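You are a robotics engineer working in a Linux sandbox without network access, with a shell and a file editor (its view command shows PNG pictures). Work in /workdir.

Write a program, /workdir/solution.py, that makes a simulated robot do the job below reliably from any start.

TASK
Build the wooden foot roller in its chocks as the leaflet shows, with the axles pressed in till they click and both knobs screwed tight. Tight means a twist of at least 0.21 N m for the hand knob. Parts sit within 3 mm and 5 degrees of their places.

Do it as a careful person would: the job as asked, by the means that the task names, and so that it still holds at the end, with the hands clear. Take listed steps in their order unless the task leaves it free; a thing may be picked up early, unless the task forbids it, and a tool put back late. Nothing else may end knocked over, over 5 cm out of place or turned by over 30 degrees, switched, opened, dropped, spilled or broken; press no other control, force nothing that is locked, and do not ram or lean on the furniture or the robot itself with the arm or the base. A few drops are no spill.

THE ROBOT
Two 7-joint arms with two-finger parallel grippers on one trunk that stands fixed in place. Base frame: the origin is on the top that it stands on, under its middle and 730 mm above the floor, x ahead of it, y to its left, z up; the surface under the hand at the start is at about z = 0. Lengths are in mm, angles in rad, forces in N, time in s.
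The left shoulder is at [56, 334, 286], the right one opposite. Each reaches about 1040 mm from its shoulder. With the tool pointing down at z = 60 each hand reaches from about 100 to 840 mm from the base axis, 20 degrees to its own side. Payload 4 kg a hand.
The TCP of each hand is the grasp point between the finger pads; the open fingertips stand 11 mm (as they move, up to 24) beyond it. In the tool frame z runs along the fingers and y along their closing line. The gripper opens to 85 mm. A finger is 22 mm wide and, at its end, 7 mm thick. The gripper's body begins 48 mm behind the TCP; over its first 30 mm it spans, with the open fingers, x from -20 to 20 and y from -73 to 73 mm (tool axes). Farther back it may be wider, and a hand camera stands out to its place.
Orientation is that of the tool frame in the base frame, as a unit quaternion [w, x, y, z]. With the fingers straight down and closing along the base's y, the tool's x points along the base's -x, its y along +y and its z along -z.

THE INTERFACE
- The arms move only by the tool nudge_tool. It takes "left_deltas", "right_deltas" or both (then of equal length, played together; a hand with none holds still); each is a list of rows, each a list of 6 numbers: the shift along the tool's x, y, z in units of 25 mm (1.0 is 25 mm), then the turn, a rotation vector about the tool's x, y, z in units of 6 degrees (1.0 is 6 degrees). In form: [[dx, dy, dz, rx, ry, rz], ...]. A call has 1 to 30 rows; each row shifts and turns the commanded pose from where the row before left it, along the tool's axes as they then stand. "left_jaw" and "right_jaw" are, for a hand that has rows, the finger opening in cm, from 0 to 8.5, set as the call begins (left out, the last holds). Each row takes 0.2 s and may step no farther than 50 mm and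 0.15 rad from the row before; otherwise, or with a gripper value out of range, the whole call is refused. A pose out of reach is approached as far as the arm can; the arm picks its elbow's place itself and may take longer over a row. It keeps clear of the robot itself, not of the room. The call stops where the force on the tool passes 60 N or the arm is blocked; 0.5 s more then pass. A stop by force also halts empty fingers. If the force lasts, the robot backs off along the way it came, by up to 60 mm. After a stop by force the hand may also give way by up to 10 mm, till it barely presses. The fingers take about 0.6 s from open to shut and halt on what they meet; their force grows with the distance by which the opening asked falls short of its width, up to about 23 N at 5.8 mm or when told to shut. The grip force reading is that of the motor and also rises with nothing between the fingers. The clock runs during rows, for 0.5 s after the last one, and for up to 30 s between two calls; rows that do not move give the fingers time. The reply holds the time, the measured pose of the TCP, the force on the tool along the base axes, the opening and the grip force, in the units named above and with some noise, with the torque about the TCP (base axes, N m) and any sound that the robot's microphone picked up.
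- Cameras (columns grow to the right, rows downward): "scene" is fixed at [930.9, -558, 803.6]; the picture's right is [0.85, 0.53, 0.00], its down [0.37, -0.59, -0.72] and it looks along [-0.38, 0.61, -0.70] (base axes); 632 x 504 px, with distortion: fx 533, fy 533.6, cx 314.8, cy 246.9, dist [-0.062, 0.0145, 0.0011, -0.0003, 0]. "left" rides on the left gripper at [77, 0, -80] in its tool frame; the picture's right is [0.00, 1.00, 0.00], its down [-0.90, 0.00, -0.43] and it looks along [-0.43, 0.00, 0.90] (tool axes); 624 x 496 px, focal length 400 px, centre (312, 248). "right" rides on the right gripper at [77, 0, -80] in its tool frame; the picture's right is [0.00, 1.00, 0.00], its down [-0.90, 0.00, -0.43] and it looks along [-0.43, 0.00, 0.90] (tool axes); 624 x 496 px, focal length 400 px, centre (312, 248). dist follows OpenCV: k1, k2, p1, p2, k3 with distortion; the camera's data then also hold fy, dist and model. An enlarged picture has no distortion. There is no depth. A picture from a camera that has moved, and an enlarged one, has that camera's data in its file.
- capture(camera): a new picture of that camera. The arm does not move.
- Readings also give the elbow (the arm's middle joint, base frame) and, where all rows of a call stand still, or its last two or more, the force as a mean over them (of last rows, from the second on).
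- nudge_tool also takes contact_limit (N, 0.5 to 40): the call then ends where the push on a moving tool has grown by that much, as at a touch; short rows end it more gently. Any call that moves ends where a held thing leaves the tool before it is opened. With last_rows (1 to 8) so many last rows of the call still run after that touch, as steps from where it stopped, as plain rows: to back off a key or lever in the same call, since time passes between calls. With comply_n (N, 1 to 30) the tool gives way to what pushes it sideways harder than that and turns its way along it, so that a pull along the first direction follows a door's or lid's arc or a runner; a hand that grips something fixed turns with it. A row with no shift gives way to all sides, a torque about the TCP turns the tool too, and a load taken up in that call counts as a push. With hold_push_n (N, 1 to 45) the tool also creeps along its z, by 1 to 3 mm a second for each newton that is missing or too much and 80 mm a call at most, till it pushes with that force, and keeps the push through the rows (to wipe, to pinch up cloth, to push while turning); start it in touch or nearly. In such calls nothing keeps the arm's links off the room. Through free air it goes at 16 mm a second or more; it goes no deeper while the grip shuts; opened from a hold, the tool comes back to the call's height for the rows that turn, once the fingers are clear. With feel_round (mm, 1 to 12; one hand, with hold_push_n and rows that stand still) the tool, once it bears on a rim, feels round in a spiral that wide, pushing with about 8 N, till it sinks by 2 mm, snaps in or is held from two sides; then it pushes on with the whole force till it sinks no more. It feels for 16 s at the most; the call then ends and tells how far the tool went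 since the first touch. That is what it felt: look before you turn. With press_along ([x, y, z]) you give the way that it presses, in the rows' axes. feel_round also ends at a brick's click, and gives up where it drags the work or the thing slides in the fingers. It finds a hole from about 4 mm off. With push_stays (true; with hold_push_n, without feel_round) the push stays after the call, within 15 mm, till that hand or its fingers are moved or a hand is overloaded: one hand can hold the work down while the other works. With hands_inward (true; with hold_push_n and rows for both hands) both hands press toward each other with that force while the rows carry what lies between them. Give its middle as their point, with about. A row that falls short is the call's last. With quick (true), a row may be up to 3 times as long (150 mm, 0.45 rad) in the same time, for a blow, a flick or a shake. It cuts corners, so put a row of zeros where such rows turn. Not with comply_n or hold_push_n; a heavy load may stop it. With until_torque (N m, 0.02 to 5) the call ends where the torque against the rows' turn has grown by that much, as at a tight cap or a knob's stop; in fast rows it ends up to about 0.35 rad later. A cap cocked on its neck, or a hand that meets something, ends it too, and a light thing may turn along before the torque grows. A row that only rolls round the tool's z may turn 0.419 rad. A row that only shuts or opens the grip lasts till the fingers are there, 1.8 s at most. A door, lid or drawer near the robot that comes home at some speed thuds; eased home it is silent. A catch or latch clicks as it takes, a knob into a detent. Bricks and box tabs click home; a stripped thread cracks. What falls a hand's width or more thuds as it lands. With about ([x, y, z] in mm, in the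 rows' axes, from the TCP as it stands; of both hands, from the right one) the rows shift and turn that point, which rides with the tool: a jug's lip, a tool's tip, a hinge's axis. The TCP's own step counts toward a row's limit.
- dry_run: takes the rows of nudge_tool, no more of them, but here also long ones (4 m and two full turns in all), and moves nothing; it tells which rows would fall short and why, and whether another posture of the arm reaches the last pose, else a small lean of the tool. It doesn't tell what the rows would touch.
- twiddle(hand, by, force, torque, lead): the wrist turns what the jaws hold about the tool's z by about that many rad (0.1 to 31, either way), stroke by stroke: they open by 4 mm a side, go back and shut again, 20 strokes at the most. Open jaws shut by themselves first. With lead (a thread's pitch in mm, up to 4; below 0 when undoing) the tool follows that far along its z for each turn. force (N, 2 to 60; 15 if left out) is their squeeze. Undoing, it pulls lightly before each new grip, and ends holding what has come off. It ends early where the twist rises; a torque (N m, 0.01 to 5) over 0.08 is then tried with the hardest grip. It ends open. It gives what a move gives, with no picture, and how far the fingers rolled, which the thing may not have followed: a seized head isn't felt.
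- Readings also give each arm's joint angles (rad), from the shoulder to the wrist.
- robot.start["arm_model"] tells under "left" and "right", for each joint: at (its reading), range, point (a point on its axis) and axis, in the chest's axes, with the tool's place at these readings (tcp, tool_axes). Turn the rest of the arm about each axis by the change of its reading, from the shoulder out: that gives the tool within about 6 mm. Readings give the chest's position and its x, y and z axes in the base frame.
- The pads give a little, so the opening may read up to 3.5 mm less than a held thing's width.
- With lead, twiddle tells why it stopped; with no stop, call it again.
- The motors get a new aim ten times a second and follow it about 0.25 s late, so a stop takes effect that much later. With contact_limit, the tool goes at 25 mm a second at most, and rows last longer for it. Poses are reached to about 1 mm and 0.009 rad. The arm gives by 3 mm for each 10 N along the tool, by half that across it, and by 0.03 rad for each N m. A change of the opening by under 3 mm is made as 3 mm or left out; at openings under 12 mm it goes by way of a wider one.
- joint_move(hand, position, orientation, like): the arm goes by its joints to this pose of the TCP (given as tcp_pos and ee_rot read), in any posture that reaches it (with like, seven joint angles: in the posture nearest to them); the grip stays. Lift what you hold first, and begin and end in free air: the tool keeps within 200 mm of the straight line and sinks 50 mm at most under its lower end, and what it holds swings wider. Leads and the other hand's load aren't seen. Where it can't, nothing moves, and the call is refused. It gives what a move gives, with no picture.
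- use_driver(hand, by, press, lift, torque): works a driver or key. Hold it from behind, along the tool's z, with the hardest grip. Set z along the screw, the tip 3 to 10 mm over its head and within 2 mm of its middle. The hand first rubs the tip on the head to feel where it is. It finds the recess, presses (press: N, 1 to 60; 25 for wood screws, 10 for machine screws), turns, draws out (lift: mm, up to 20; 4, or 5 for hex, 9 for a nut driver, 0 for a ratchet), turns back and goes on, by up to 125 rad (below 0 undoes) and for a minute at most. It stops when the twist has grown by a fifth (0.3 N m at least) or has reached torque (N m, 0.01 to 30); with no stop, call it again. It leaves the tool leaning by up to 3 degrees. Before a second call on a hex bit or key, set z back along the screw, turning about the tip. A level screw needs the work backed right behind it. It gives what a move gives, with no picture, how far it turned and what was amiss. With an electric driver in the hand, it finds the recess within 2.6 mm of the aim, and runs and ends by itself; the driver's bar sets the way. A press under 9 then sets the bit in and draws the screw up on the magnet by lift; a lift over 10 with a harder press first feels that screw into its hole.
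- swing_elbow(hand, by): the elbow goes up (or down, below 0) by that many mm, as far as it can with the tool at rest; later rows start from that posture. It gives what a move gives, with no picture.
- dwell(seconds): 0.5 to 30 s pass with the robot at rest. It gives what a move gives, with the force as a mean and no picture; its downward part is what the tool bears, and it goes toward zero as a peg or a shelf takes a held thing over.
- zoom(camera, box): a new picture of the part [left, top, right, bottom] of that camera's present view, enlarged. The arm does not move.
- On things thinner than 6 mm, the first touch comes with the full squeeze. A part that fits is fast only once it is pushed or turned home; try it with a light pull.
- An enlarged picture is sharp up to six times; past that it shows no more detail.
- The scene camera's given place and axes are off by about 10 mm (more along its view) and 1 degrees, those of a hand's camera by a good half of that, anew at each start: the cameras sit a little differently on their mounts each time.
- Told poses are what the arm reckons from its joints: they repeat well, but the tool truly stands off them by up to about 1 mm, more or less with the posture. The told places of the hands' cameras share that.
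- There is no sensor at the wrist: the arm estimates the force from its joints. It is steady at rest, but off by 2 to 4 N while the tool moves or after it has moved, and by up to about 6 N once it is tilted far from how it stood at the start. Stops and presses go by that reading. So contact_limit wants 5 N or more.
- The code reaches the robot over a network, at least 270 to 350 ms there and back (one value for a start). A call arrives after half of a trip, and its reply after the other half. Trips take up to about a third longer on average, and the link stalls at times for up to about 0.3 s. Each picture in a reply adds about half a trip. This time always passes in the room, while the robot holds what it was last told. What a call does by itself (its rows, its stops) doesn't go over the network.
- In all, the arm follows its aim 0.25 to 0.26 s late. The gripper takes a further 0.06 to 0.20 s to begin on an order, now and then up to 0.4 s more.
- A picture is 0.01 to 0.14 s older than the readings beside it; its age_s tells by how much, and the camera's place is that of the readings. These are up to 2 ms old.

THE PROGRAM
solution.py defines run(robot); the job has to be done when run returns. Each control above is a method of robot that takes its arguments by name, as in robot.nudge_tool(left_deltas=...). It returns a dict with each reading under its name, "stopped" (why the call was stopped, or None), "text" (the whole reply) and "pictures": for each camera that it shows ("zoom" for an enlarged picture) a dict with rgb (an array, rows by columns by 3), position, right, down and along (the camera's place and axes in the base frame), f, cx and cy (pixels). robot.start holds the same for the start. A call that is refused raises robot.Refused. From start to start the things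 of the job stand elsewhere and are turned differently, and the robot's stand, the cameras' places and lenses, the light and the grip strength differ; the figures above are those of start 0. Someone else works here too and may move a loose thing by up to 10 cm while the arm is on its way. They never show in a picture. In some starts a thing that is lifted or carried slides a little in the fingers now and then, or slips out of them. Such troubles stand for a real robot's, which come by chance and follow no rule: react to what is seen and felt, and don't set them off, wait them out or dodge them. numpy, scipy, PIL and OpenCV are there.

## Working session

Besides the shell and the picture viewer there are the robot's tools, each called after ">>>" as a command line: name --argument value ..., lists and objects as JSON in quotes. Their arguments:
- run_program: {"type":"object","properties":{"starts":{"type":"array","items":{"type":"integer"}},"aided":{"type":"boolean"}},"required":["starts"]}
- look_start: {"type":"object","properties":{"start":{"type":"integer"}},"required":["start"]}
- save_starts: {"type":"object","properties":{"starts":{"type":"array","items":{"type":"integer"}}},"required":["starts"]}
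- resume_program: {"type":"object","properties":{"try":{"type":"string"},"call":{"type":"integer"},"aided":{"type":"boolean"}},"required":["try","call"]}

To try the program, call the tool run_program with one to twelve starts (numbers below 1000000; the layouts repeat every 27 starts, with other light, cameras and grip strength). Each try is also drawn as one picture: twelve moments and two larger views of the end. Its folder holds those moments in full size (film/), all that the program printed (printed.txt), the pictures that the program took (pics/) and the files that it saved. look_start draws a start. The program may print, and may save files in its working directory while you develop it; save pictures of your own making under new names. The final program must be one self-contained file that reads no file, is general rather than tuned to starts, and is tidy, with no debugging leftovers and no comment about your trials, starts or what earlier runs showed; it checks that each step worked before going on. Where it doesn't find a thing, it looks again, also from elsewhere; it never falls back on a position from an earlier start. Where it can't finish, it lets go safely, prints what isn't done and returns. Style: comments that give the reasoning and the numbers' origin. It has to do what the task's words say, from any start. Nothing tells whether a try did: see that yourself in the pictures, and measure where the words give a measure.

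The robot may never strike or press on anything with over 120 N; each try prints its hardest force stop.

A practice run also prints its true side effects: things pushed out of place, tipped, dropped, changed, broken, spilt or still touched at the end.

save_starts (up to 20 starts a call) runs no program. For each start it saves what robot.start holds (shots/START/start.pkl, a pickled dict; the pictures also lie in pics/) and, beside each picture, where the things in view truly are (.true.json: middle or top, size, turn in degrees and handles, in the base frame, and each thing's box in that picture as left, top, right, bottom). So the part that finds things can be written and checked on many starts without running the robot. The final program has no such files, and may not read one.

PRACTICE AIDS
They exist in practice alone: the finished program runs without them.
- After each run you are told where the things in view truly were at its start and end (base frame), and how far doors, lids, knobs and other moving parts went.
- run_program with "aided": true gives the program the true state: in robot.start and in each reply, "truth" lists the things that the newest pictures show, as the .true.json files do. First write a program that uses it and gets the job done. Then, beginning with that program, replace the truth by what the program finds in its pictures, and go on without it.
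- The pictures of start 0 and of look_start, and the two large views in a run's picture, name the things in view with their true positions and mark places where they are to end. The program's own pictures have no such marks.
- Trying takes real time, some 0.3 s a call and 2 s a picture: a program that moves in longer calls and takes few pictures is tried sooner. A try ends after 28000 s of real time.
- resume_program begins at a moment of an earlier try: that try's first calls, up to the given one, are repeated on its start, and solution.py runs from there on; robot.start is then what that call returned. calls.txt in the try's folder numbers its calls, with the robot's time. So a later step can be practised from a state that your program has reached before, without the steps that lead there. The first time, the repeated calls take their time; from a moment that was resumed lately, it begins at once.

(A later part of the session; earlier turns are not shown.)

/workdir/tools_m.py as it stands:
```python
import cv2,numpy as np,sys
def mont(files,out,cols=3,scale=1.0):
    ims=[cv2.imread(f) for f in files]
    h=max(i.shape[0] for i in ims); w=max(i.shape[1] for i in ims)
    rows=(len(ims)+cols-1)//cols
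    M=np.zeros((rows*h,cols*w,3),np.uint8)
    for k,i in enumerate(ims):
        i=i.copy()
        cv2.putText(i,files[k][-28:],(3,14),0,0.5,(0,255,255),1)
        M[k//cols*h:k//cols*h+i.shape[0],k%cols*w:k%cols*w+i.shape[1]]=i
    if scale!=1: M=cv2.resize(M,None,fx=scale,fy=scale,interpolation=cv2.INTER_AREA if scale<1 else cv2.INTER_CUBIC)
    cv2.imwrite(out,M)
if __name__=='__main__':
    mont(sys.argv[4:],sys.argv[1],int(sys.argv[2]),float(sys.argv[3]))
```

```bash
cd /workdir/runs; sed -n '/^183.8/,/^200/p' 009_start40/log.txt | cut -c1-160; sed -n '/^97.6/,/^104/p' 009_start29/log.txt | cut -c1-160;  sed -n '/^39[0-9]/,/^40[3-9]/p' 009_start29/log.txt | head -12| cut -c1-160; cd ..; python3 tools_m.py tmp/a.png 3 0.8 runs/009_start40/v0{29,30}.png runs/009_start40/s_axles.png runs/009_start40/v0{69,70,71,72,84,85}.png; grep -n "PIC v0\(2[0-9]\|3[0-3]\)" -B1 runs/009_start40/log.txt | grep -v "^--" | cut -c1-90 | paste - - | cut -c1-130
```

```text
183.8 r touches<  {'contact_limit': 8} -> [532.8, -14.3, 102.9] y-70.0 F[-0.7, 0.3, 1.8] gap 8.0 ["stopped in row 5 
184.8 r rise<   -> [533.1, -14.3, 102.9] y-70.0 F[-2.7, -0.2, 8.5] gap 8.0 
185.8 r rise<   -> [533.0, -14.3, 102.9] y-70.0 F[-3.3, -1.0, 14.4] gap 8.0 
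186.9 r rise<   -> [533.2, -14.1, 102.9] y-70.0 F[-4.6, -2.2, 20.7] gap 8.0 
188.0 r rise<   -> [532.9, -12.7, 100.0] y-69.9 F[-6.3, -2.0, 21.9] gap 8.0 
189.1 r rise<   -> [532.8, -12.4, 99.5] y-69.9 F[-6.9, -3.0, 27.2] gap 8.0 
190.2 r rise<   -> [532.8, -12.4, 99.4] y-69.8 F[-8.3, -3.7, 33.2] gap 8.0 
191.2 r rise<   -> [532.9, -12.2, 99.3] y-69.8 F[-9.9, -5.0, 39.9] gap 8.0 
192.2 r rise<   -> [533.1, -12.0, 99.2] y-69.8 F[-11.5, -6.4, 46.2] gap 8.0 
193.3 r rise<   -> [532.7, -14.9, 99.4] y-70.0 F[0.1, 0.6, 0.9] gap 8.0 
195.3 r set_jaw<  {'right_jaw': 3.0} -> [532.8, -14.6, 100.5] y-69.9 F[-0.2, 0.2, 1.0] gap 29.6 
197.6 r rise<   -> [532.8, -14.5, 199.3] y-69.9 F[-0.8, 0.5, -0.1] gap 29.6 
201.3 r   {'right_jaw': 3.0} -> [439.9, -365.3, 199.8] y-69.9 F[-0.5, 0.0, 0.3] gap 29.6 
   PIC v032 run off [ 0.05  0.08 -0.35]
204.0 r    -> [438.7, -364.8, 149.4] y-69.9 F[-0.3, 0.0, 2.4] gap 29.6 
207.2 r touches<  {'contact_limit': 7.0} -> [439.1, -366.3, 91.3] y-69.9 F[-0.2, 0.2, 0.7] gap 29.6 
209.3 r set_jaw<  {'right_jaw': 0.0} -> [439.0, -366.3, 91.2] y-69.9 F[-0.3, 0.4, 1.1] gap 8.0 
211.1 r rise<   -> [439.0, -366.7, 120.6] y-69.9 F[-0.1, 0.8, -0.9] gap 8.0 
213.6 r rise<   -> [439.4, -366.3, 244.1] y-69.9 F[-0.7, -0.9, -0.4] gap 8.0 
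216.3 r    -> [534.1, -54.8, 243.6] y-70.0 F[-0.4, 0.2, 0.2] gap 8.0 
218.9 r    -> [533.9, -55.3, 112.1] y-70.0 F[-0.1, 0.3, -0.5] gap 8.0 
   PIC v033 run off [0.3  0.03 0.05]
221.9 r touches<  {'contact_limit': 8} -> [533.7, -55.7, 91.2] y-70.0 F[-1.0, -1.0, -0.1] gap 8.0 ['heard: snap', "stopped in row 6 
222.9 r rise<   -> [533.9, -55.7, 91.2] y-70.0 F[-1.0, -1.7, -1.4] gap 8.0 
225.0 r set_jaw<  {'right_jaw': 3.0} -> [534.1, -55.4, 92.7] y-70.0 F[-0.9, 1.4, 0.5] gap 30.4 
226.4 r rise<   -> [533.9, -55.3, 200.6] y-70.0 F[1.0, -0.3, 0.2] gap 30.4 
   PIC v034 run off [0.45 0.23 0.43]
228.8 r rise<   -> [533.9, -55.8, 230.4] y-70.0 F[-0.1, 0.1, 0.1] gap 30.4 
233.2 r   {'right_jaw': 4.8} -> [630.5, -310.5, 230.9] y-195.2 F[-0.9, 0.9, 0.4] gap 48.3 
234.8 r    -> [631.1, -310.8, 149.6] y-195.1 F[-0.4, -0.9, 1.0] gap 48.3 
   PIC v035 run off [ 0.02 -0.18  0.02]
236.6 r    -> [631.2, -310.8, 149.8] y-195.1 F[-0.4, -0.9, 1.2] gap 48.3 
238.0 r    -> [630.8, -311.0, 100.6] y-195.1 F[-0.5, 0.8, 0.5] gap 48.3 
240.4 r touches<  {'contact_limit': 7.0} -> [631.0, -311.2, 60.6] y-195.1 F[0.7, 0.1, 0.5] gap 48.3 
242.3 r set_jaw<  {'right_jaw': 0.0} -> [631.1, -311.3, 61.1] y-195.1 F[0.7, -0.2, 0.8] gap 30.9 
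244.9 r rise<   -> [631.7, -310.8, 229.1] y-195.1 F[0.2, 0.4, 1.3] gap 30.9 
249.3 r    -> [533.7, -55.2, 230.1] y-90.1 F[0.2, -0.5, 0.2] gap 30.9 
250.5 r    -> [533.2, -55.2, 194.2] y-90.1 F[-0.2, 1.3, 0.1] gap 30.9 
   PIC v036 run off [ 0.22 -0.14  0.37]
   TRUE ('ribbed roller', [533.0, -55.0, 168.0], 0, 160.0)
256.2 r touches<  {'contact_limit': 7.0} -> [533.0, -54.5, 91.7] y-90.1 F[1.2, 0.5, 1.4] gap 30.9 
   PIC v037 run off [ 0.23  0.16 -0.13]
   TRUE ('ribbed roller', [533.0, -54.0, 66.0], 0, 160.0)
258.6 r set_jaw<  {'right_jaw': 4.8} -> [532.9, -54.5, 91.5] y-90.1 F[0.8, 1.1, 1.6] gap 47.7 
260.8 r rise<   -> [533.2, -53.8, 198.6] y-90.1 F[-0.1, -0.3, -0.3] gap 47.7 
   PIC v038 run off [ 0.23 -0.13 -0.14]
262.5 r rise<   -> [533.4, -54.1, 229.8] y-89.7 F[0.3, 0.5, -1.1] gap 47.7 
264.8 r   {'right_jaw': 4.8} -> [555.1, -299.2, 229.5] y-59.9 F[-1.0, 0.1, 0.1] gap 47.7 
267.0 r    -> [555.2, -299.6, 150.7] y-60.0 F[0.9, 0.2, 0.4] gap 47.7 
   PIC v039 run off [ 0.37 -0.05  0.03]
268.7 r    -> [555.2, -299.6, 150.5] y-60.1 F[1.0, 0.1, 0.4] gap 47.7 
270.0 r    -> [554.7, -300.0, 99.8] y-60.0 F[0.3, -0.6, 0.0] gap 47.7 
272.4 r touches<  {'contact_limit': 7.0} -> [555.3, -300.7, 60.8] y-60.0 F[0.8, -0.3, 1.3] gap 47.7 
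274.5 r set_jaw<  {'right_jaw': 0.0} -> [555.3, -300.8, 60.6] y-60.0 F[0.8, -0.1, 1.3] gap 31.5 
276.5 r rise<   -> [555.0, -300.7, 230.2] y-60.1 F[0.3, 0.9, -0.3] gap 31.5 
278.9 r    -> [532.3, -14.3, 228.4] y-89.9 F[0.2, -0.2, 0.9] gap 31.5 
280.2 r    -> [533.6, -15.4, 195.5] y-89.8 F[-0.3, 0.3, -0.1] gap 31.5 
   PIC v040 run off [ 0.09  0.09 -0.07]
   TRUE ('studded roller', [534.0, -15.0, 170.0], 0, -6.0)
285.9 r touches<  {'contact_limit': 7.0} -> [533.7, -14.6, 92.2] y-89.8 F[0.1, -0.1, 0.6] gap 31.5 
   PIC v041 run off [0.01 0.37 0.05]
   TRUE ('studded roller', [534.0, -14.0, 67.0], 0, -6.0)
288.2 r set_jaw<  {'right_jaw': 4.8} -> [533.7, -14.6, 92.4] y-89.8 F[0.2, 0.1, 0.8] gap 48.7 
289.7 r rise<   -> [533.9, -14.4, 201.1] y-89.9 F[0.1, 0.2, 0.6] gap 48.7 
290.7 r rise<   -> [533.7, -14.0, 230.7] y-89.9 F[0.8, 1.1, -0.1] gap 48.7 
294.0 r   {'right_jaw': 4.8} -> [681.8, -94.8, 229.4] y-180.0 F[0.0, 1.2, 0.8] gap 48.7 
295.4 r    -> [681.9, -94.9, 149.8] y-179.9 F[0.3, -0.2, 0.5] gap 48.7 
   PIC v042 run off [0.34 0.11 0.2 ]
297.2 r    -> [682.2, -95.0, 150.2] y-179.9 F[0.5, -0.2, 0.5] gap 48.7 
298.5 r    -> [682.9, -95.2, 100.9] y-179.9 F[-0.9, 0.3, 1.2] gap 48.7 
301.0 r touches<  {'contact_limit': 7.0} -> [681.9, -95.3, 60.5] y-179.9 F[-0.2, 0.6, 1.6] gap 48.7 
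303.0 r set_jaw<  {'right_jaw': 0.0} -> [681.9, -95.2, 60.8] y-180.3 F[-0.4, 1.2, 1.7] gap 30.9 
304.9 r rise<   -> [681.1, -95.5, 230.3] y-180.3 F[0.0, 0.3, -1.0] gap 30.9 
308.2 r    -> [533.2, 25.0, 229.9] y-90.0 F[0.2, 0.3, -0.9] gap 30.9 
309.5 r    -> [533.2, 25.0, 194.7] y-90.1 F[-0.1, 0.4, -0.2] gap 30.9 
   PIC v043 run off [ 0.16  0.1  -0.05]
   TRUE ('waisted roller', [533.0, 26.0, 169.0], 0, 22.0)
315.2 r touches<  {'contact_limit': 7.0} -> [532.9, 24.5, 91.9] y-90.0 F[1.1, 1.5, 0.1] gap 30.9 
   PIC v044 run off [ 0.58 -0.42  0.17]
   TRUE ('waisted roller', [533.0, 25.0, 66.0], 0, 21.0)
317.6 r set_jaw<  {'right_jaw': 4.8} -> [533.1, 24.5, 92.2] y-90.2 F[0.7, 0.8, 0.6] gap 47.7 
319.8 r rise<   -> [533.7, 24.6, 199.3] y-90.2 F[0.1, 0.2, 0.4] gap 47.7 
321.0 r rise<   -> [533.2, 24.9, 229.0] y-90.0 F[0.2, 0.3, 0.9] gap 47.7 
323.0 r   {'right_jaw': 4.8} -> [505.8, -186.9, 230.1] y-120.0 F[0.6, 0.8, 1.3] gap 47.7 
324.7 r    -> [505.1, -185.8, 149.5] y-119.7 F[-0.5, -0.3, 0.9] gap 47.7 
   PIC v045 run off [-0.16 -0.03 -0.42]
327.2 r    -> [505.0, -186.0, 150.2] y-119.7 F[-0.5, -0.3, 0.3] gap 47.7 
328.4 r    -> [504.6, -185.9, 100.1] y-120.2 F[0.9, 0.8, 1.5] gap 47.7 
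330.9 r touches<  {'contact_limit': 7.0} -> [504.7, -185.5, 60.5] y-120.2 F[-0.3, 0.5, 0.7] gap 47.7 
332.5 r set_jaw<  {'right_jaw': 0.0} -> [504.8, -185.6, 60.9] y-120.2 F[-0.4, 0.6, 0.8] gap 30.9 
334.4 r rise<   -> [505.2, -185.6, 230.4] y-120.2 F[0.1, -0.3, -0.1] gap 30.9 
336.6 r    -> [532.5, 65.4, 229.3] y-90.2 F[0.4, -0.7, 0.7] gap 30.9 
337.9 r    -> [533.5, 64.5, 194.9] y-90.2 F[0.1, 0.2, 0.1] gap 30.9 
   PIC v046 run off [ 0.09 -0.17  0.51]
   TRUE ('studded roller', [534.0, 64.0, 170.0], 1, 124.0)
343.6 r touches<  {'contact_limit': 7.0} -> [533.5, 66.0, 92.2] y-90.2 F[-1.4, 0.4, 0.2] gap 30.9 
   PIC v047 run off [ 0.28 -0.26 -0.3 ]
   TRUE ('studded roller', [534.0, 65.0, 66.0], 1, 124.0)
346.1 r set_jaw<  {'right_jaw': 4.8} -> [533.5, 66.0, 92.4] y-90.2 F[-1.2, 0.5, 0.5] gap 47.7 
348.3 r rise<   -> [533.2, 66.5, 199.4] y-90.2 F[-0.3, 1.4, 1.4] gap 47.7 
350.2 r rise<   -> [533.3, 66.0, 230.6] y-90.2 F[-0.5, 1.1, -0.1] gap 47.7 
353.0 r   {'right_jaw': 4.8} -> [592.8, -118.2, 230.5] y-164.7 F[-0.4, 1.5, 0.1] gap 47.7 
354.7 r    -> [592.8, -119.1, 150.2] y-165.1 F[0.1, 0.8, 0.7] gap 47.7 
   PIC v048 run off [ 0.24  0.53 -0.08]
356.4 r    -> [592.7, -119.0, 150.5] y-165.1 F[0.0, 1.0, 0.8] gap 47.7 
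357.6 r    -> [592.7, -118.3, 100.3] y-164.9 F[0.4, 0.0, 1.0] gap 47.7 
360.1 r touches<  {'contact_limit': 7.0} -> [592.3, -119.0, 60.4] y-165.1 F[0.8, 1.0, 1.2] gap 47.7 
361.7 r set_jaw<  {'right_jaw': 0.0} -> [592.5, -119.2, 61.6] y-165.1 F[0.6, 1.1, 1.9] gap 31.3 
363.6 r rise<   -> [591.5, -118.3, 229.6] y-165.1 F[-0.4, -0.1, -1.3] gap 31.3 
366.6 r    -> [531.5, 104.9, 229.7] y-89.8 F[1.0, 0.5, -0.2] gap 31.3 
367.8 r    -> [532.4, 104.4, 195.0] y-89.8 F[0.1, -0.2, -0.1] gap 31.3 
   PIC v049 run off [ 0.55  0.23 -0.41]
   TRUE ('ribbed roller', [533.0, 104.0, 168.0], 0, 86.0)
373.6 r touches<  {'contact_limit': 7.0} -> [532.9, 105.3, 91.3] y-89.8 F[0.5, 0.6, 0.7] gap 30.9 
   PIC v050 run off [ 0.25 -0.08 -0.  ]
   TRUE ('ribbed roller', [533.0, 105.0, 65.0], 1, 87.0)
375.9 r set_jaw<  {'right_jaw': 4.8} -> [533.0, 105.4, 91.8] y-89.8 F[0.5, 0.6, 0.9] gap 48.1 
377.5 r rise<   -> [532.5, 105.8, 200.7] y-89.8 F[-0.1, 1.1, 0.0] gap 48.1 
   PIC v051 run off [ 0.19 -0.3  -0.48]
379.4 r rise<park<use   -> [532.2, 105.4, 260.2] y-89.8 F[1.0, 0.5, 0.5] gap 48.1 
384.4 r park<use<_run_code   -> [378.9, -537.9, 339.4] y-90.0 F[0.3, 0.8, 0.6] gap 48.1 
385.9 l rise<   -> [380.1, 540.3, 229.8] y90.0 F[-0.3, 0.1, 0.0] gap 85.3 
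387.9 l   {'left_jaw': 4.8} -> [498.8, 412.5, 230.3] y-240.0 F[0.1, 0.3, -0.4] gap 48.3 
389.6 l    -> [498.0, 413.1, 149.9] y-240.1 F[0.6, 1.1, 0.0] gap 48.3 
   PIC v052 run off [0.28 0.16 0.1 ]
391.3 l    -> [498.1, 413.1, 149.9] y-240.0 F[0.5, 1.0, -0.1] gap 48.3 
392.6 l    -> [498.3, 413.5, 99.2] y-240.0 F[0.3, -0.2, 1.3] gap 48.3 
395.0 l touches<  {'contact_limit': 7.0} -> [498.0, 412.7, 61.4] y-240.0 F[0.3, 0.5, 0.0] gap 48.3 
396.7 l set_jaw<  {'left_jaw': 0.0} -> [498.0, 412.9, 61.5] y-240.0 F[0.3, 0.7, 0.4] gap 30.4 
398.7 l rise<   -> [497.6, 413.1, 231.0] y-240.0 F[0.3, -0.1, -0.1] gap 30.4 
401.9 l    -> [534.5, -56.3, 231.5] y89.9 F[0.1, 0.8, -0.4] gap 30.4 
403.2 l    -> [534.5, -55.0, 195.3] y90.0 F[0.4, -0.4, -1.0] gap 30.4 
   PIC v053 run off [ 0.02 -0.11  0.64]
   TRUE ('studded roller', [534.0, -56.0, 169.0], 0, 127.0)
407.7 l touches<  {'contact_limit': 7.0} -> [534.2, -54.8, 123.5] y90.0 F[-0.6, 1.3, 3.2] gap 30.4 
   PIC v054 run off [ 0.16  0.06 -0.29]
   TRUE ('studded roller', [533.0, -55.0, 97.0], 0, 127.0)
410.2 l set_jaw<  {'left_jaw': 4.8} -> [534.2, -54.8, 122.4] y90.0 F[-0.5, 1.0, 1.2] gap 48.7 
411.6 l rise<   -> [534.0, -55.7, 199.0] y-270.0 F[0.9, 0.4, -0.5] gap 48.7 
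   PIC v055 run off [-0.05  0.21  0.26]
413.4 l rise<   -> [534.6, -55.3, 229.3] y89.9 F[0.6, 1.0, 0.0] gap 48.7 
417.4 l   {'left_jaw': 4.8} -> [544.8, 264.1, 229.7] y-150.0 F[-1.0, -0.3, -0.2] gap 48.7 
418.8 l    -> [545.4, 264.3, 149.8] y-149.7 F[-0.5, -0.8, -0.3] gap 48.7 
   PIC v056 run off [-0.21  0.08  0.03]
420.5 l    -> [545.5, 264.3, 150.2] y-149.7 F[-0.5, -0.9, -0.4] gap 48.7 
421.8 l    -> [545.8, 263.3, 100.1] y-150.3 F[1.3, 0.5, 0.9] gap 48.7 
424.3 l touches<  {'contact_limit': 7.0} -> [545.8, 263.5, 60.8] y-150.2 F[0.4, 0.5, 0.2] gap 48.7 
425.9 l set_jaw<  {'left_jaw': 0.0} -> [545.5, 263.7, 61.0] y-149.7 F[0.5, 0.1, -0.4] gap 31.9 
428.5 l rise<   -> [545.3, 263.7, 229.4] y-149.7 F[0.5, -0.1, -0.4] gap 31.9 
433.3 l    -> [533.8, -16.0, 230.6] y-269.8 F[0.3, 1.4, 0.8] gap 31.9 
434.6 l    -> [534.0, -15.2, 195.7] y-269.8 F[-0.6, -0.1, -0.6] gap 31.9 
   PIC v057 run off [0.21 0.2  0.25]
   TRUE ('ribbed roller', [533.0, -15.0, 170.0], 1, 106.0)
439.1 l touches<  {'contact_limit': 7.0} -> [534.3, -15.9, 123.2] y-269.9 F[0.8, 0.9, 3.7] gap 31.9 
   PIC v058 run off [-0.17  0.42 -0.23]
   TRUE ('ribbed roller', [533.0, -15.0, 97.0], 1, 106.0)
441.4 l set_jaw<  {'left_jaw': 4.8} -> [534.2, -15.9, 122.0] y-269.9 F[0.8, 1.2, 0.8] gap 48.1 
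442.7 l rise<   -> [534.0, -15.6, 200.1] y89.8 F[-0.6, 0.9, -1.8] gap 48.1 
443.8 l rise<   -> [534.3, -15.1, 229.5] y89.7 F[0.0, 0.5, 0.1] gap 48.1 
447.2 l   {'left_jaw': 4.8} -> [604.5, 307.9, 229.7] y-224.9 F[-0.9, -0.1, 0.4] gap 48.1 
449.4 l    -> [604.4, 309.2, 150.5] y-224.9 F[-0.4, 0.5, 0.0] gap 48.1 
   PIC v059 run off [ 0.07 -0.24 -0.67]
451.1 l    -> [604.2, 309.0, 150.0] y-224.9 F[0.1, 0.4, -0.2] gap 48.1 
452.4 l    -> [604.3, 309.6, 100.1] y-224.9 F[-0.5, 0.6, 0.1] gap 48.1 
454.8 l touches<  {'contact_limit': 7.0} -> [603.7, 309.3, 60.1] y-224.9 F[-0.5, 0.3, 0.8] gap 48.1 
456.9 l set_jaw<  {'left_jaw': 0.0} -> [603.8, 309.4, 60.2] y-224.9 F[-0.6, 0.3, 0.8] gap 31.5 
459.5 l rise<   -> [603.8, 309.5, 229.3] y-224.9 F[-0.1, 0.5, -1.0] gap 31.5 
462.7 l    -> [534.4, 25.5, 230.5] y90.0 F[-0.4, 0.3, -0.7] gap 31.5 
464.7 l    -> [533.2, 24.0, 194.6] y-270.0 F[0.9, 1.9, 0.2] gap 31.5 
   PIC v060 run off [0.31 0.43 0.27]
   TRUE ('waisted roller', [534.0, 25.0, 51.0], 0, 12.0)
469.2 l touches<  {'contact_limit': 7.0} -> [534.2, 25.6, 122.3] y-269.8 F[0.6, 4.1, 2.9] gap 31.5 
   PIC v061 run off [0.11 0.08 0.24]
   TRUE ('waisted roller', [534.0, 25.0, 51.0], 0, 12.0)
471.6 l set_jaw<  {'left_jaw': 4.8} -> [532.8, 23.6, 121.4] y89.7 F[-0.2, 1.0, 0.1] gap 47.7 
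472.9 l rise<   -> [533.2, 23.6, 199.4] y89.7 F[0.3, -0.4, -1.0] gap 47.7 
473.9 l rise<   -> [533.2, 24.0, 230.3] y-269.8 F[0.1, 1.2, 0.1] gap 47.7 
476.0 l   {'left_jaw': 4.8} -> [609.0, 239.6, 230.1] y-255.0 F[-0.3, -0.6, 0.5] gap 47.7 
477.6 l    -> [608.9, 239.3, 149.7] y-255.0 F[-0.2, 0.8, 0.8] gap 47.7 
   PIC v062 run off [0.51 0.1  0.16]
479.4 l    -> [609.2, 239.1, 149.9] y-255.0 F[-0.1, 0.8, 0.9] gap 47.7 
480.6 l    -> [609.2, 239.6, 99.8] y-255.0 F[0.0, 0.9, 0.7] gap 47.7 
483.1 l touches<  {'contact_limit': 7.0} -> [609.4, 239.4, 60.7] y-255.0 F[-0.5, -0.3, 0.3] gap 47.7 
484.7 l set_jaw<  {'left_jaw': 0.0} -> [609.4, 239.4, 60.9] y-255.0 F[0.0, 0.3, 0.6] gap 31.9 
486.6 l rise<   -> [608.4, 240.0, 229.9] y-255.0 F[0.2, 1.2, -1.3] gap 31.9 
488.4 l    -> [534.1, 63.9, 229.3] y89.8 F[0.3, 1.5, 0.2] gap 31.9 
489.7 l    -> [534.2, 64.4, 194.9] y89.8 F[-0.5, 0.5, 0.2] gap 31.9 
   PIC v063 run off [ 0.23  0.32 -0.14]
   TRUE ('ribbed roller', [533.0, 65.0, 169.0], 0, 175.0)
494.5 l touches<  {'contact_limit': 7.0} -> [534.4, 64.3, 123.1] y89.8 F[0.3, -0.9, 0.5] gap 31.9 ["stopped in row 15 
   PIC v064 run off [-0.03  0.29 -0.17]
   TRUE ('ribbed roller', [533.0, 65.0, 97.0], 0, 175.0)
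496.9 l set_jaw<  {'left_jaw': 4.8} -> [534.4, 64.3, 123.1] y89.8 F[0.1, -0.6, 0.0] gap 47.7 
498.9 l rise<   -> [534.2, 64.0, 198.6] y89.8 F[-0.2, 1.1, -0.4] gap 47.7 
499.9 l rise<   -> [534.2, 64.3, 230.0] y89.8 F[1.0, 0.8, -1.1] gap 47.7 
502.9 l   {'left_jaw': 4.8} -> [552.6, 313.7, 230.2] y-269.7 F[0.0, 0.4, -0.8] gap 47.7 
505.3 l    -> [552.1, 315.8, 150.2] y-269.8 F[0.6, -0.7, -0.4] gap 47.7 
   PIC v065 run off [ 0.03 -0.15  0.  ]
507.1 l    -> [552.7, 314.7, 150.1] y-269.8 F[-0.1, -0.1, 0.2] gap 47.7 
508.4 l    -> [552.5, 314.4, 99.7] y-269.8 F[-0.5, 1.1, 0.7] gap 47.7 
510.8 l touches<  {'contact_limit': 7.0} -> [552.6, 314.4, 60.8] y89.7 F[-0.1, 1.0, -0.3] gap 47.7 
512.4 l set_jaw<  {'left_jaw': 0.0} -> [552.8, 314.5, 61.0] y-269.9 F[-0.4, 0.8, 0.3] gap 30.4 
514.3 l rise<   -> [552.6, 314.9, 229.9] y-269.9 F[0.4, 0.2, -0.4] gap 30.4 
516.5 l    -> [533.5, 103.6, 229.9] y-269.9 F[0.4, 0.5, 0.3] gap 30.4 
517.7 l    -> [533.8, 104.1, 194.2] y-269.9 F[-0.3, 0.4, 0.0] gap 30.4 
   PIC v066 run off [0.13 0.33 0.28]
< truncated lines 207-423 >
...0.0] gap 47.6 
334.4 r rise<   -> [533.2, 64.0, 198.8] y-89.9 F[1.8, 0.7, -0.3] gap 47.6 
335.6 r rise<   -> [532.6, 64.3, 228.8] y-89.9 F[1.7, 2.5, 0.4] gap 47.6 
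339.2 r   {'right_jaw': 4.8} -> [620.4, -304.7, 230.9] y-89.9 F[0.2, 1.6, -1.4] gap 47.6 
341.5 r    -> [619.8, -305.6, 150.4] y-89.9 F[0.7, 2.0, 1.0] gap 47.6 
   PIC v048 run off [ 0.21  0.06 -0.09]
343.1 r    -> [619.7, -305.4, 150.2] y-89.9 F[0.7, 2.0, 1.0] gap 47.6 
344.3 r    -> [620.2, -305.5, 100.8] y-89.8 F[1.2, 2.8, 0.4] gap 47.6 
346.7 r touches<  {'contact_limit': 7.0} -> [619.8, -305.1, 60.9] y-89.9 F[-0.3, 1.4, 1.0] gap 47.6 
348.3 r set_jaw<  {'right_jaw': 0.0} -> [620.1, -305.5, 61.5] y-90.4 F[-0.5, 0.8, 0.9] gap 31.6 
350.9 r rise<   -> [620.2, -305.9, 229.5] y-90.4 F[2.1, 0.2, -1.0] gap 31.6 
354.6 r    -> [534.1, 103.8, 230.4] y-90.0 F[1.5, 2.3, 1.1] gap 31.6 
356.6 r    -> [533.2, 105.6, 196.0] y-90.0 F[2.1, 0.6, -1.3] gap 31.6 
   PIC v049 run off [-0.05 -0.33 -0.19]
   TRUE ('ribbed roller', [533.0, 105.0, 169.0], 0, -152.0)
362.2 r touches<  {'contact_limit': 7.0} -> [533.2, 105.4, 92.4] y-90.0 F[0.9, 1.2, -0.1] gap 31.6 
   PIC v050 run off [-0.07 -0.1   0.17]
   TRUE ('ribbed roller', [533.0, 105.0, 66.0], 0, -153.0)
364.6 r set_jaw<  {'right_jaw': 4.8} -> [533.2, 105.4, 92.8] y-90.0 F[0.9, 1.4, 0.1] gap 48.7 
366.0 r rise<   -> [533.0, 105.1, 201.1] y-89.9 F[1.0, 0.9, -0.2] gap 48.7 
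   PIC v051 run off [0.34 0.03 0.15]
367.8 r rise<park<use   -> [533.2, 105.1, 260.2] y-89.9 F[1.0, 1.2, -0.4] gap 48.7 
372.2 r park<use<_run_code   -> [378.9, -539.8, 341.6] y-90.0 F[0.5, 2.9, 1.7] gap 48.7 
373.8 l rise<   -> [381.8, 540.0, 230.1] y-269.8 F[-0.7, 1.2, -0.3] gap 85.1 
377.3 l   {'left_jaw': 4.8} -> [578.8, 249.3, 230.7] y-195.1 F[0.5, 2.4, 0.7] gap 48.4 
379.7 l    -> [579.6, 247.7, 150.8] y-195.1 F[-1.4, 2.3, 1.5] gap 48.4 
   PIC v052 run off [-0.15  0.2  -0.44]
381.3 l    -> [579.6, 247.9, 150.7] y-195.1 F[-1.4, 2.5, 1.4] gap 48.4 
382.5 l    -> [579.1, 247.1, 99.9] y-195.1 F[-0.7, -0.2, 1.6] gap 48.4 
384.9 l touches<  {'contact_limit': 7.0} -> [579.3, 247.5, 60.6] y-195.1 F[-1.5, 0.6, 1.3] gap 48.4 
386.6 l set_jaw<  {'left_jaw': 0.0} -> [579.6, 247.6, 61.1] y-195.1 F[-1.1, 0.7, 1.5] gap 31.6 
389.1 l rise<   -> [579.1, 247.1, 229.3] y-195.1 F[-0.2, 0.8, 0.5] gap 31.6 
392.8 l    -> [533.0, -54.5, 229.6] y-269.8 F[-1.8, 1.5, 3.6] gap 31.6 
394.0 l    -> [532.9, -54.3, 194.0] y-269.8 F[-0.2, 3.6, -0.4] gap 31.6 
   PIC v053 run off [-0.04 -0.05 -0.04]
   TRUE ('studded roller', [534.0, -53.0, 168.0], 0, -138.0)
397.8 l touches<  {'contact_limit': 7.0} -> [532.5, -55.6, 146.2] y-269.8 F[-1.6, -2.3, -1.2] gap 31.6 ["stopped in row 12 
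   PIC v054 run off [-0.16 -0.03  0.18]
   TRUE ('studded roller', [533.0, -55.0, 121.0], 0, -138.0)
400.4 l set_jaw<  {'left_jaw': 4.8} -> [533.2, -54.5, 146.7] y-269.9 F[-2.0, -1.5, -1.3] gap 47.9 
401.6 l rise<   -> [532.8, -54.4, 200.6] y-269.9 F[-1.7, 1.1, -0.9] gap 47.9 
   PIC v055 run off [ 0.1  -0.07  0.85]
403.2 l rise<   -> [532.7, -53.9, 230.1] y-269.9 F[0.5, -0.1, 1.0] gap 47.9 
407.1 l   {'left_jaw': 4.8} -> [450.0, 405.8, 230.0] y-210.1 F[-0.6, 0.8, 1.5] gap 47.9 
409.3 l    -> [449.7, 406.5, 150.3] y-210.1 F[0.6, 2.6, -0.4] gap 47.9 
   PIC v056 run off [ 0.26 -0.03  0.05]
410.9 l    -> [449.8, 406.4, 150.3] y-210.1 F[0.7, 2.2, -0.3] gap 47.9 
412.1 l    -> [449.5, 406.7, 100.3] y-210.1 F[-2.4, 2.1, 1.7] gap 47.9 
414.6 l touches<  {'contact_limit': 7.0} -> [449.0, 406.1, 60.8] y-210.1 F[-1.8, 1.3, 1.3] gap 47.9 
416.1 l set_jaw<  {'left_jaw': 0.0} -> [449.3, 406.1, 61.5] y-210.0 F[-1.9, 1.9, 1.9] gap 30.8 
418.1 l rise<   -> [449.2, 406.3, 230.8] y-210.0 F[-1.0, 1.7, 1.2] gap 30.8 
421.1 l    -> [534.1, -13.8, 230.4] y-269.8 F[-1.4, 0.3, 0.7] gap 30.8 
422.3 l    -> [531.8, -15.1, 195.9] y-269.9 F[-0.6, 1.0, -1.1] gap 30.8 
   PIC v057 run off [-0.19  0.28 -0.31]
   TRUE ('ribbed roller', [533.0, -15.0, 169.0], 0, 124.0)
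427.0 l touches<  {'contact_limit': 7.0} -> [531.8, -15.4, 123.5] y-269.9 F[-2.3, 1.6, 1.9] gap 30.8 ["stopped in row 15 
   PIC v058 run off [ 0.06  0.01 -0.27]
   TRUE ('ribbed roller', [533.0, -15.0, 97.0], 0, 124.0)
429.2 l set_jaw<  {'left_jaw': 4.8} -> [531.8, -15.4, 123.6] y-269.9 F[-0.9, 1.6, 0.8] gap 47.9 
430.4 l rise<   -> [531.6, -15.1, 199.9] y-269.8 F[-1.6, -1.0, -0.2] gap 47.6 
431.4 l rise<   -> [530.9, -14.9, 229.9] y-269.8 F[0.1, -0.6, 0.5] gap 47.6 
435.1 l   {'left_jaw': 4.8} -> [608.2, 372.3, 229.6] y-164.9 F[-0.2, 1.0, 2.4] gap 47.6 
436.4 l    -> [608.4, 371.9, 150.3] y-165.1 F[-1.8, 1.4, 0.0] gap 47.9 
   PIC v059 run off [-0.06  0.16 -0.23]
438.1 l    -> [608.5, 371.9, 150.3] y-165.1 F[-2.0, 1.3, -0.1] gap 47.6 
439.3 l    -> [608.9, 371.8, 100.2] y-165.1 F[0.0, 0.5, 2.5] gap 47.6 
441.7 l touches<  {'contact_limit': 7.0} -> [608.1, 372.2, 60.1] y-165.1 F[-3.4, 1.6, 1.0] gap 47.6 
443.3 l set_jaw<  {'left_jaw': 0.0} -> [608.4, 372.2, 60.8] y-165.1 F[-4.1, -0.5, 2.6] gap 31.9 
445.1 l rise<   -> [608.1, 372.3, 230.4] y-165.1 F[-1.3, -0.4, 0.7] gap 31.9 
448.9 l    -> [532.7, 25.1, 230.7] y-269.8 F[-2.3, 2.0, -0.2] gap 31.9 
450.1 l    -> [532.0, 25.2, 194.9] y89.9 F[1.0, -0.9, 2.7] gap 31.9 
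   PIC v060 run off [0.04 0.12 0.35]
   TRUE ('waisted roller', [533.0, 26.0, 169.0], 0, 112.0)
454.4 l touches<  {'contact_limit': 7.0} -> [532.1, 24.7, 123.0] y89.8 F[-2.0, 0.3, 2.0] gap 31.9 
   PIC v061 run off [ 0.01  0.12 -0.06]
   TRUE ('waisted roller', [533.0, 25.0, 97.0], 0, 112.0)
456.6 l set_jaw<  {'left_jaw': 4.8} -> [532.4, 24.8, 122.0] y89.9 F[-2.4, 1.9, 1.0] gap 47.9 
458.0 l rise<   -> [532.1, 24.9, 200.5] y89.9 F[-0.7, 2.2, 2.6] gap 47.9 
459.0 l rise<   -> [532.4, 24.6, 229.8] y89.9 F[0.0, 2.4, 0.8] gap 47.9 
461.7 l   {'left_jaw': 4.8} -> [632.9, 232.9, 229.9] y89.9 F[-2.1, 2.3, 0.6] gap 47.9 
463.9 l    -> [633.4, 234.7, 150.5] y89.9 F[-1.7, 1.8, 1.0] gap 47.9 
   PIC v062 run off [-0.46  0.05 -0.14]
465.7 l    -> [633.3, 234.6, 150.4] y89.9 F[-1.7, 2.1, 1.2] gap 47.9 
466.9 l    -> [633.2, 234.4, 100.4] y-269.8 F[-1.1, 0.4, 1.0] gap 47.9 
469.3 l touches<  {'contact_limit': 7.0} -> [632.9, 234.3, 60.2] y-269.8 F[-0.9, 1.9, 0.7] gap 47.9 
470.9 l set_jaw<  {'left_jaw': 0.0} -> [632.7, 234.0, 61.0] y-269.9 F[-1.4, 1.4, 0.2] gap 30.8 
473.5 l rise<   -> [633.1, 234.7, 229.0] y-269.9 F[-1.6, 0.5, 1.4] gap 30.8 
475.3 l    -> [532.3, 65.8, 229.6] y-269.8 F[-2.4, 0.5, 1.7] gap 30.8 
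477.2 l    -> [531.7, 64.9, 194.7] y-269.8 F[-2.0, 1.5, 1.9] gap 30.8 
   PIC v063 run off [-0.04  0.21  0.03]
   TRUE ('ribbed roller', [532.0, 65.0, 169.0], 0, 125.0)
481.6 l touches<  {'contact_limit': 7.0} -> [532.0, 64.8, 123.0] y-269.8 F[-1.6, 1.8, 3.7] gap 30.8 
   PIC v064 run off [ 0.17 -0.18 -0.06]
   TRUE ('ribbed roller', [533.0, 64.0, 97.0], 0, 125.0)
483.9 l set_jaw<  {'left_jaw': 4.8} -> [532.2, 64.7, 121.8] y-269.8 F[-1.5, 2.2, 2.6] gap 47.9 
485.1 l rise<   -> [531.6, 64.8, 199.6] y-269.8 F[-1.5, 0.1, -0.5] gap 47.6 
486.1 l rise<   -> [532.0, 64.8, 230.4] y89.7 F[-1.2, 0.6, -1.0] gap 47.6 
488.5 l   {'left_jaw': 4.8} -> [539.1, 358.1, 229.4] y90.0 F[-1.9, 1.0, 2.9] gap 47.6 
489.9 l    -> [539.5, 356.7, 150.0] y-270.0 F[-0.5, 0.4, 1.2] gap 47.6 
   PIC v065 run off [-0.16 -0.03  0.18]
491.5 l    -> [539.6, 356.8, 150.4] y-270.0 F[-0.6, 0.4, 1.2] gap 47.6 
492.7 l    -> [539.8, 356.7, 100.4] y-270.0 F[-1.0, 1.9, 0.4] gap 47.6 
495.1 l touches<  {'contact_limit': 7.0} -> [539.3, 356.8, 60.8] y-270.0 F[-0.6, 2.1, 1.9] gap 47.6 
497.1 l set_jaw<  {'left_jaw': 0.0} -> [539.3, 356.8, 61.1] y-270.0 F[-0.8, 1.9, 2.0] gap 31.9 
499.1 l rise<   -> [538.7, 356.7, 230.3] y89.8 F[0.3, 4.6, 0.8] gap 31.9 
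501.3 l    -> [531.9, 105.2, 230.1] y90.0 F[-3.9, 1.7, 0.2] gap 31.9 
502.5 l    -> [531.6, 105.1, 195.0] y89.8 F[-0.8, 0.5, 2.4] gap 31.9 
   PIC v066 run off [-0.15 -0.1   0.01]
   TRUE ('studded roller', [532.0, 105.0, 170.0], 1, 72.0)
507.0 l touches<  {'contact_limit': 7.0} -> [532.3, 105.0, 122.6] y89.9 F[-0.9, -1.7, 3.7] gap 31.9 
   PIC v067 run off [ 0.02 -0.09 -0.28]
   TRUE ('studded roller', [533.0, 105.0, 97.0], 0, 72.0)
509.3 l set_jaw<  {'left_jaw': 4.8} -> [532.0, 105.6, 121.7] y89.9 F[-0.7, 0.0, 1.0] gap 47.9 
510.6 l rise<   -> [531.9, 105.1, 199.8] y89.9 F[-1.2, 1.9, 0.4] gap 47.9 
   PIC v068 run off [ 0.3   0.55 -0.52]
512.8 l rise<   -> [532.3, 105.7, 229.6] y90.0 F[-2.0, 0.4, 2.1] gap 47.9 
514.2 l   {'left_jaw': 4.0} -> [633.5, 145.9, 229.2] y90.0 F[-3.9, 1.5, 1.7] gap 40.0 
515.5 l    -> [632.8, 145.5, 189.5] y89.8 F[-2.3, 0.4, 0.7] gap 40.0 
   PIC v069 run off [-0.2   0.11 -0.19]
517.1 l    -> [633.1, 144.6, 189.6] y89.8 F[-2.4, 0.4, 0.9] gap 40.0 
521.3 l touches<  {'contact_limit': 7.0} -> [632.8, 144.4, 104.5] y89.8 F[-0.3, 2.0, 1.6] gap 40.0 
   PIC v070 run off [ 0.11  0.19 -0.3 ]
523.5 l set_jaw<  {'left_jaw': 0.0} -> [632.8, 144.4, 104.6] y89.9 F[-2.8, 0.6, 0.8] gap 19.9 
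525.3 l rise<   -> [632.5, 144.9, 270.0] y89.9 F[-0.9, 2.9, 2.6] gap 19.9 
526.7 l    -> [531.2, 146.9, 269.9] y-269.5 F[-1.6, 0.0, 3.2] gap 19.9 
527.9 l    -> [532.6, 147.2, 251.8] y89.7 F[-3.2, 0.7, 0.4] gap 19.9 
   PIC v071 run off [ 0.01 -0.07 -0.06]
   PIC v072 run off [-0.01 -0.07 -0.16]
   TRUE ('spacer', [533.0, 148.0, 206.0], 1, 90.0)
532.1 l touches<  {'contact_limit': 7.0} -> [532.4, 147.7, 199.4] y89.7 F[-0.8, 0.6, 3.1] gap 19.9 
536.3 l touches<  {'contact_limit': 7.0} -> [532.5, 146.9, 120.3] y89.7 F[-2.6, 0.6, 6.7] gap 19.9 
   PIC v073 run off [-0.13  0.11  0.12]
   TRUE ('spacer', [533.0, 147.0, 75.0], 0, 90.0)
538.9 l set_jaw<  {'left_jaw': 4.0} -> [532.2, 147.2, 117.7] y-269.9 F[-1.3, 0.7, 1.6] gap 40.0 
541.1 l rise<   -> [532.3, 147.2, 227.9] y-269.9 F[-2.1, -0.1, 1.7] gap 40.0 
   PIC v074 run off [ 0.03  0.16 -0.23]
542.7 l rise<park<use   -> [531.9, 147.5, 260.3] y-269.9 F[-1.2, 0.3, -0.4] gap 40.0 
546.5 l park<use<_run_code   -> [380.1, 539.1, 340.7] y-269.9 F[-2.5, 0.0, 0.0] gap 40.0 
547.9 r rise<   -> [379.7, -540.2, 229.4] y-90.2 F[0.3, 0.9, 0.0] gap 48.7 
552.1 r   {'right_jaw': 4.0} -> [633.2, -96.9, 229.4] y-90.0 F[-0.2, 1.5, 0.0] gap 40.9 
554.1 r    -> [632.0, -94.3, 190.1] y-90.0 F[0.1, 0.2, 0.0] gap 40.9 
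   PIC v075 run off [ 0.26 -0.14  0.12]
555.7 r    -> [632.9, -93.9, 190.0] y-90.0 F[0.8, 1.2, 0.1] gap 40.9 
560.1 r touches<  {'contact_limit': 7.0} -> [633.1, -94.1, 105.3] y-90.0 F[-0.4, -0.3, -0.1] gap 40.9 
   PIC v076 run off [0.07 0.17 0.4 ]
562.8 r set_jaw<  {'right_jaw': 0.0} -> [633.2, -93.8, 105.8] y-90.0 F[-0.2, -0.3, -0.1] gap 19.9 
564.8 r rise<   -> [632.9, -94.2, 271.0] y-90.0 F[2.2, 1.9, -1.2] gap 19.9 
566.2 r    -> [531.7, -97.2, 270.0] y-90.0 F[0.7, 2.5, -1.1] gap 19.9 
567.4 r    -> [532.5, -96.8, 252.3] y-90.0 F[0.5, 1.7, -1.5] gap 19.9 
   PIC v077 run off [0.13 0.15 0.22]
   PIC v078 run off [0.14 0.25 0.32]
   TRUE ('spacer', [533.0, -98.0, 206.0], 0, 90.0)
571.5 r touches<  {'contact_limit': 7.0} -> [532.9, -96.9, 200.4] y-90.0 F[0.4, 0.6, -0.9] gap 19.9 
576.1 r touches<  {'contact_limit': 7.0} -> [532.6, -96.4, 121.7] y-90.0 F[2.6, -0.6, 1.2] gap 19.9 ["stopped in row 17 
   PIC v079 run off [ 0.12 -0.07  0.04]
   TRUE ('spacer', [533.0, -98.0, 75.0], 0, 90.0)
578.3 r set_jaw<  {'right_jaw': 4.0} -> [532.6, -96.4, 121.7] y-90.0 F[2.4, -0.6, 0.5] gap 40.0 
579.7 r rise<   -> [533.1, -97.7, 230.7] y-90.0 F[1.7, 1.6, 1.1] gap 40.0 
   PIC v080 run off [-0.4   0.16 -0.27]
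582.9 r   {'right_jaw': 6.6} -> [422.6, 25.2, 230.4] y-90.0 F[1.0, -0.3, -0.7] gap 66.1 
   PIC v081 run off [ 0.36 -0.05 -0.07]
584.9 r    -> [423.5, 24.8, 120.4] y-90.0 F[0.0, 0.5, -0.4] gap 66.1 
   PIC v082 run off [ 0.05 -0.29  0.07]
589.8 r touches<  {'contact_limit': 7.0} -> [423.4, 25.0, 36.7] y-90.0 F[-0.4, 1.5, 1.1] gap 66.1 
591.4 r set_jaw<  {'right_jaw': 0.0} -> [423.3, 25.0, 37.2] y-90.0 F[2.1, 0.4, 2.7] gap 45.9 
592.8 r rise<   -> [423.5, 24.7, 60.3] y-90.0 F[0.2, 0.8, -1.6] gap 45.9 
594.5 r rise<   -> [423.0, 24.8, 210.8] y-90.1 F[0.5, 1.3, -0.7] gap 45.9 
   PIC v083 run off [-0.06 -0.31 -0.12]
   TRUE ('side rail with holes', [423.0, 25.0, 194.0], 0, 90.0)
596.7 r    -> [533.4, 24.7, 209.7] y-90.0 F[1.3, 1.0, 0.8] gap 45.9 
597.9 r rise<   -> [532.9, 25.0, 182.5] y-90.1 F[0.7, 0.9, -1.2] gap 45.9 
   PIC v084 run off [ 0.44  0.22 -0.34]
   TRUE ('side rail with holes', [533.0, 25.0, 165.0], 0, 90.0)
MARK before rail
600.9 r touches<  {'contact_limit': 7.0} -> [533.3, 25.4, 146.9] y-90.1 F[-0.6, 0.8, 5.0] gap 45.9 
   PIC v085 run off [0.26 0.04 0.24]
   TRUE ('side rail with holes', [533.0, 26.0, 130.0], 0, 90.0)
392.8 l    -> [533.0, -54.5, 229.6] y-269.8 F[-1.8, 1.5, 3.6] gap 31.6 
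394.0 l    -> [532.9, -54.3, 194.0] y-269.8 F[-0.2, 3.6, -0.4] gap 31.6 
   PIC v053 run off [-0.04 -0.05 -0.04]
   TRUE ('studded roller', [534.0, -53.0, 168.0], 0, -138.0)
397.8 l touches<  {'contact_limit': 7.0} -> [532.5, -55.6, 146.2] y-269.8 F[-1.6, -2.3, -1.2] gap 31.6 ["stopped in row 12 
   PIC v054 run off [-0.16 -0.03  0.18]
   TRUE ('studded roller', [533.0, -55.0, 121.0], 0, -138.0)
400.4 l set_jaw<  {'left_jaw': 4.8} -> [533.2, -54.5, 146.7] y-269.9 F[-2.0, -1.5, -1.3] gap 47.9 
401.6 l rise<   -> [532.8, -54.4, 200.6] y-269.9 F[-1.7, 1.1, -0.9] gap 47.9 
   PIC v055 run off [ 0.1  -0.07  0.85]
403.2 l rise<   -> [532.7, -53.9, 230.1] y-269.9 F[0.5, -0.1, 1.0] gap 47.9 
49-72.6 r calib<   -> [534.2, -425.1, 299.5] y-90.2 F[1.0, 0.4, 0.6] gap 85.3 	50:   PIC v020 calib off [ 0.13  0.43 -0.43]
51-76.2 r   {'right_jaw': 3.0} -> [439.0, -185.3, 199.6] y-69.8 F[0.1, 0.9, 0.7] gap 30.0 	52:   PIC v021 run off [ 0.26 -0.3  -0.
54-82.3 r touches<  {'contact_limit': 7.0} -> [438.1, -184.9, 91.4] y-69.8 F[-0.5, 0.7, -0	55:   PIC v022 run off [0.33 0.13 0.28]
60-94.4 r    -> [532.5, 105.6, 111.9] y-70.2 F[0.2, -0.3, 0.8] gap 8.0 	61:   PIC v023 run off [-0.01 -0.23 -0.25]
65-101.8 r rise<   -> [531.9, 104.8, 200.8] y-69.6 F[1.2, -0.9, -0.7] gap 30.4 	66:   PIC v024 run off [0.44 0.03 0.27]
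67-105.1 r   {'right_jaw': 3.0} -> [436.3, -230.0, 200.9] y-70.2 F[0.2, -0.5, 0.9] gap 30.	68:   PIC v025 run off [ 0.79  0.81 -0.
70-110.4 r touches<  {'contact_limit': 7.0} -> [440.0, -229.6, 90.9] y-70.2 F[-0.6, 0.0, 1	71:   PIC v026 run off [ 0.03 -0.37  0.
76-122.8 r    -> [533.2, 64.9, 112.5] y-70.2 F[0.0, 0.8, 0.1] gap 8.0 	77:   PIC v027 run off [ 0.18 -0.29 -0.1 ]
85-136.7 r   {'right_jaw': 3.0} -> [438.1, -275.2, 200.2] y-69.8 F[-0.1, 0.1, 0.7] gap 30.	86:   PIC v028 run off [ 0.61  0.26 -0.
93-152.6 r    -> [533.2, 24.8, 112.8] y-70.2 F[-0.3, -0.1, 0.3] gap 8.0 	94:   PIC v029 run off [ 0.35 -0.04 -0.17]
99-163.3 r   {'right_jaw': 3.0} -> [441.4, -320.1, 199.7] y-69.9 F[-0.5, 1.1, 1.1] gap 30.	100:   PIC v030 run off [ 0.54  0.3  -0
107-181.3 r    -> [533.3, -15.0, 111.7] y-70.0 F[0.1, 0.6, 0.0] gap 8.0 	108:   PIC v031 run off [-0.08 -0.48 -0.03]
121-201.3 r   {'right_jaw': 3.0} -> [439.9, -365.3, 199.8] y-69.9 F[-0.5, 0.0, 0.3] gap 29	122:   PIC v032 run off [ 0.05  0.08 -0
129-218.9 r    -> [533.9, -55.3, 112.1] y-70.0 F[-0.1, 0.3, -0.5] gap 8.0 	130:   PIC v033 run off [0.3  0.03 0.05]
```

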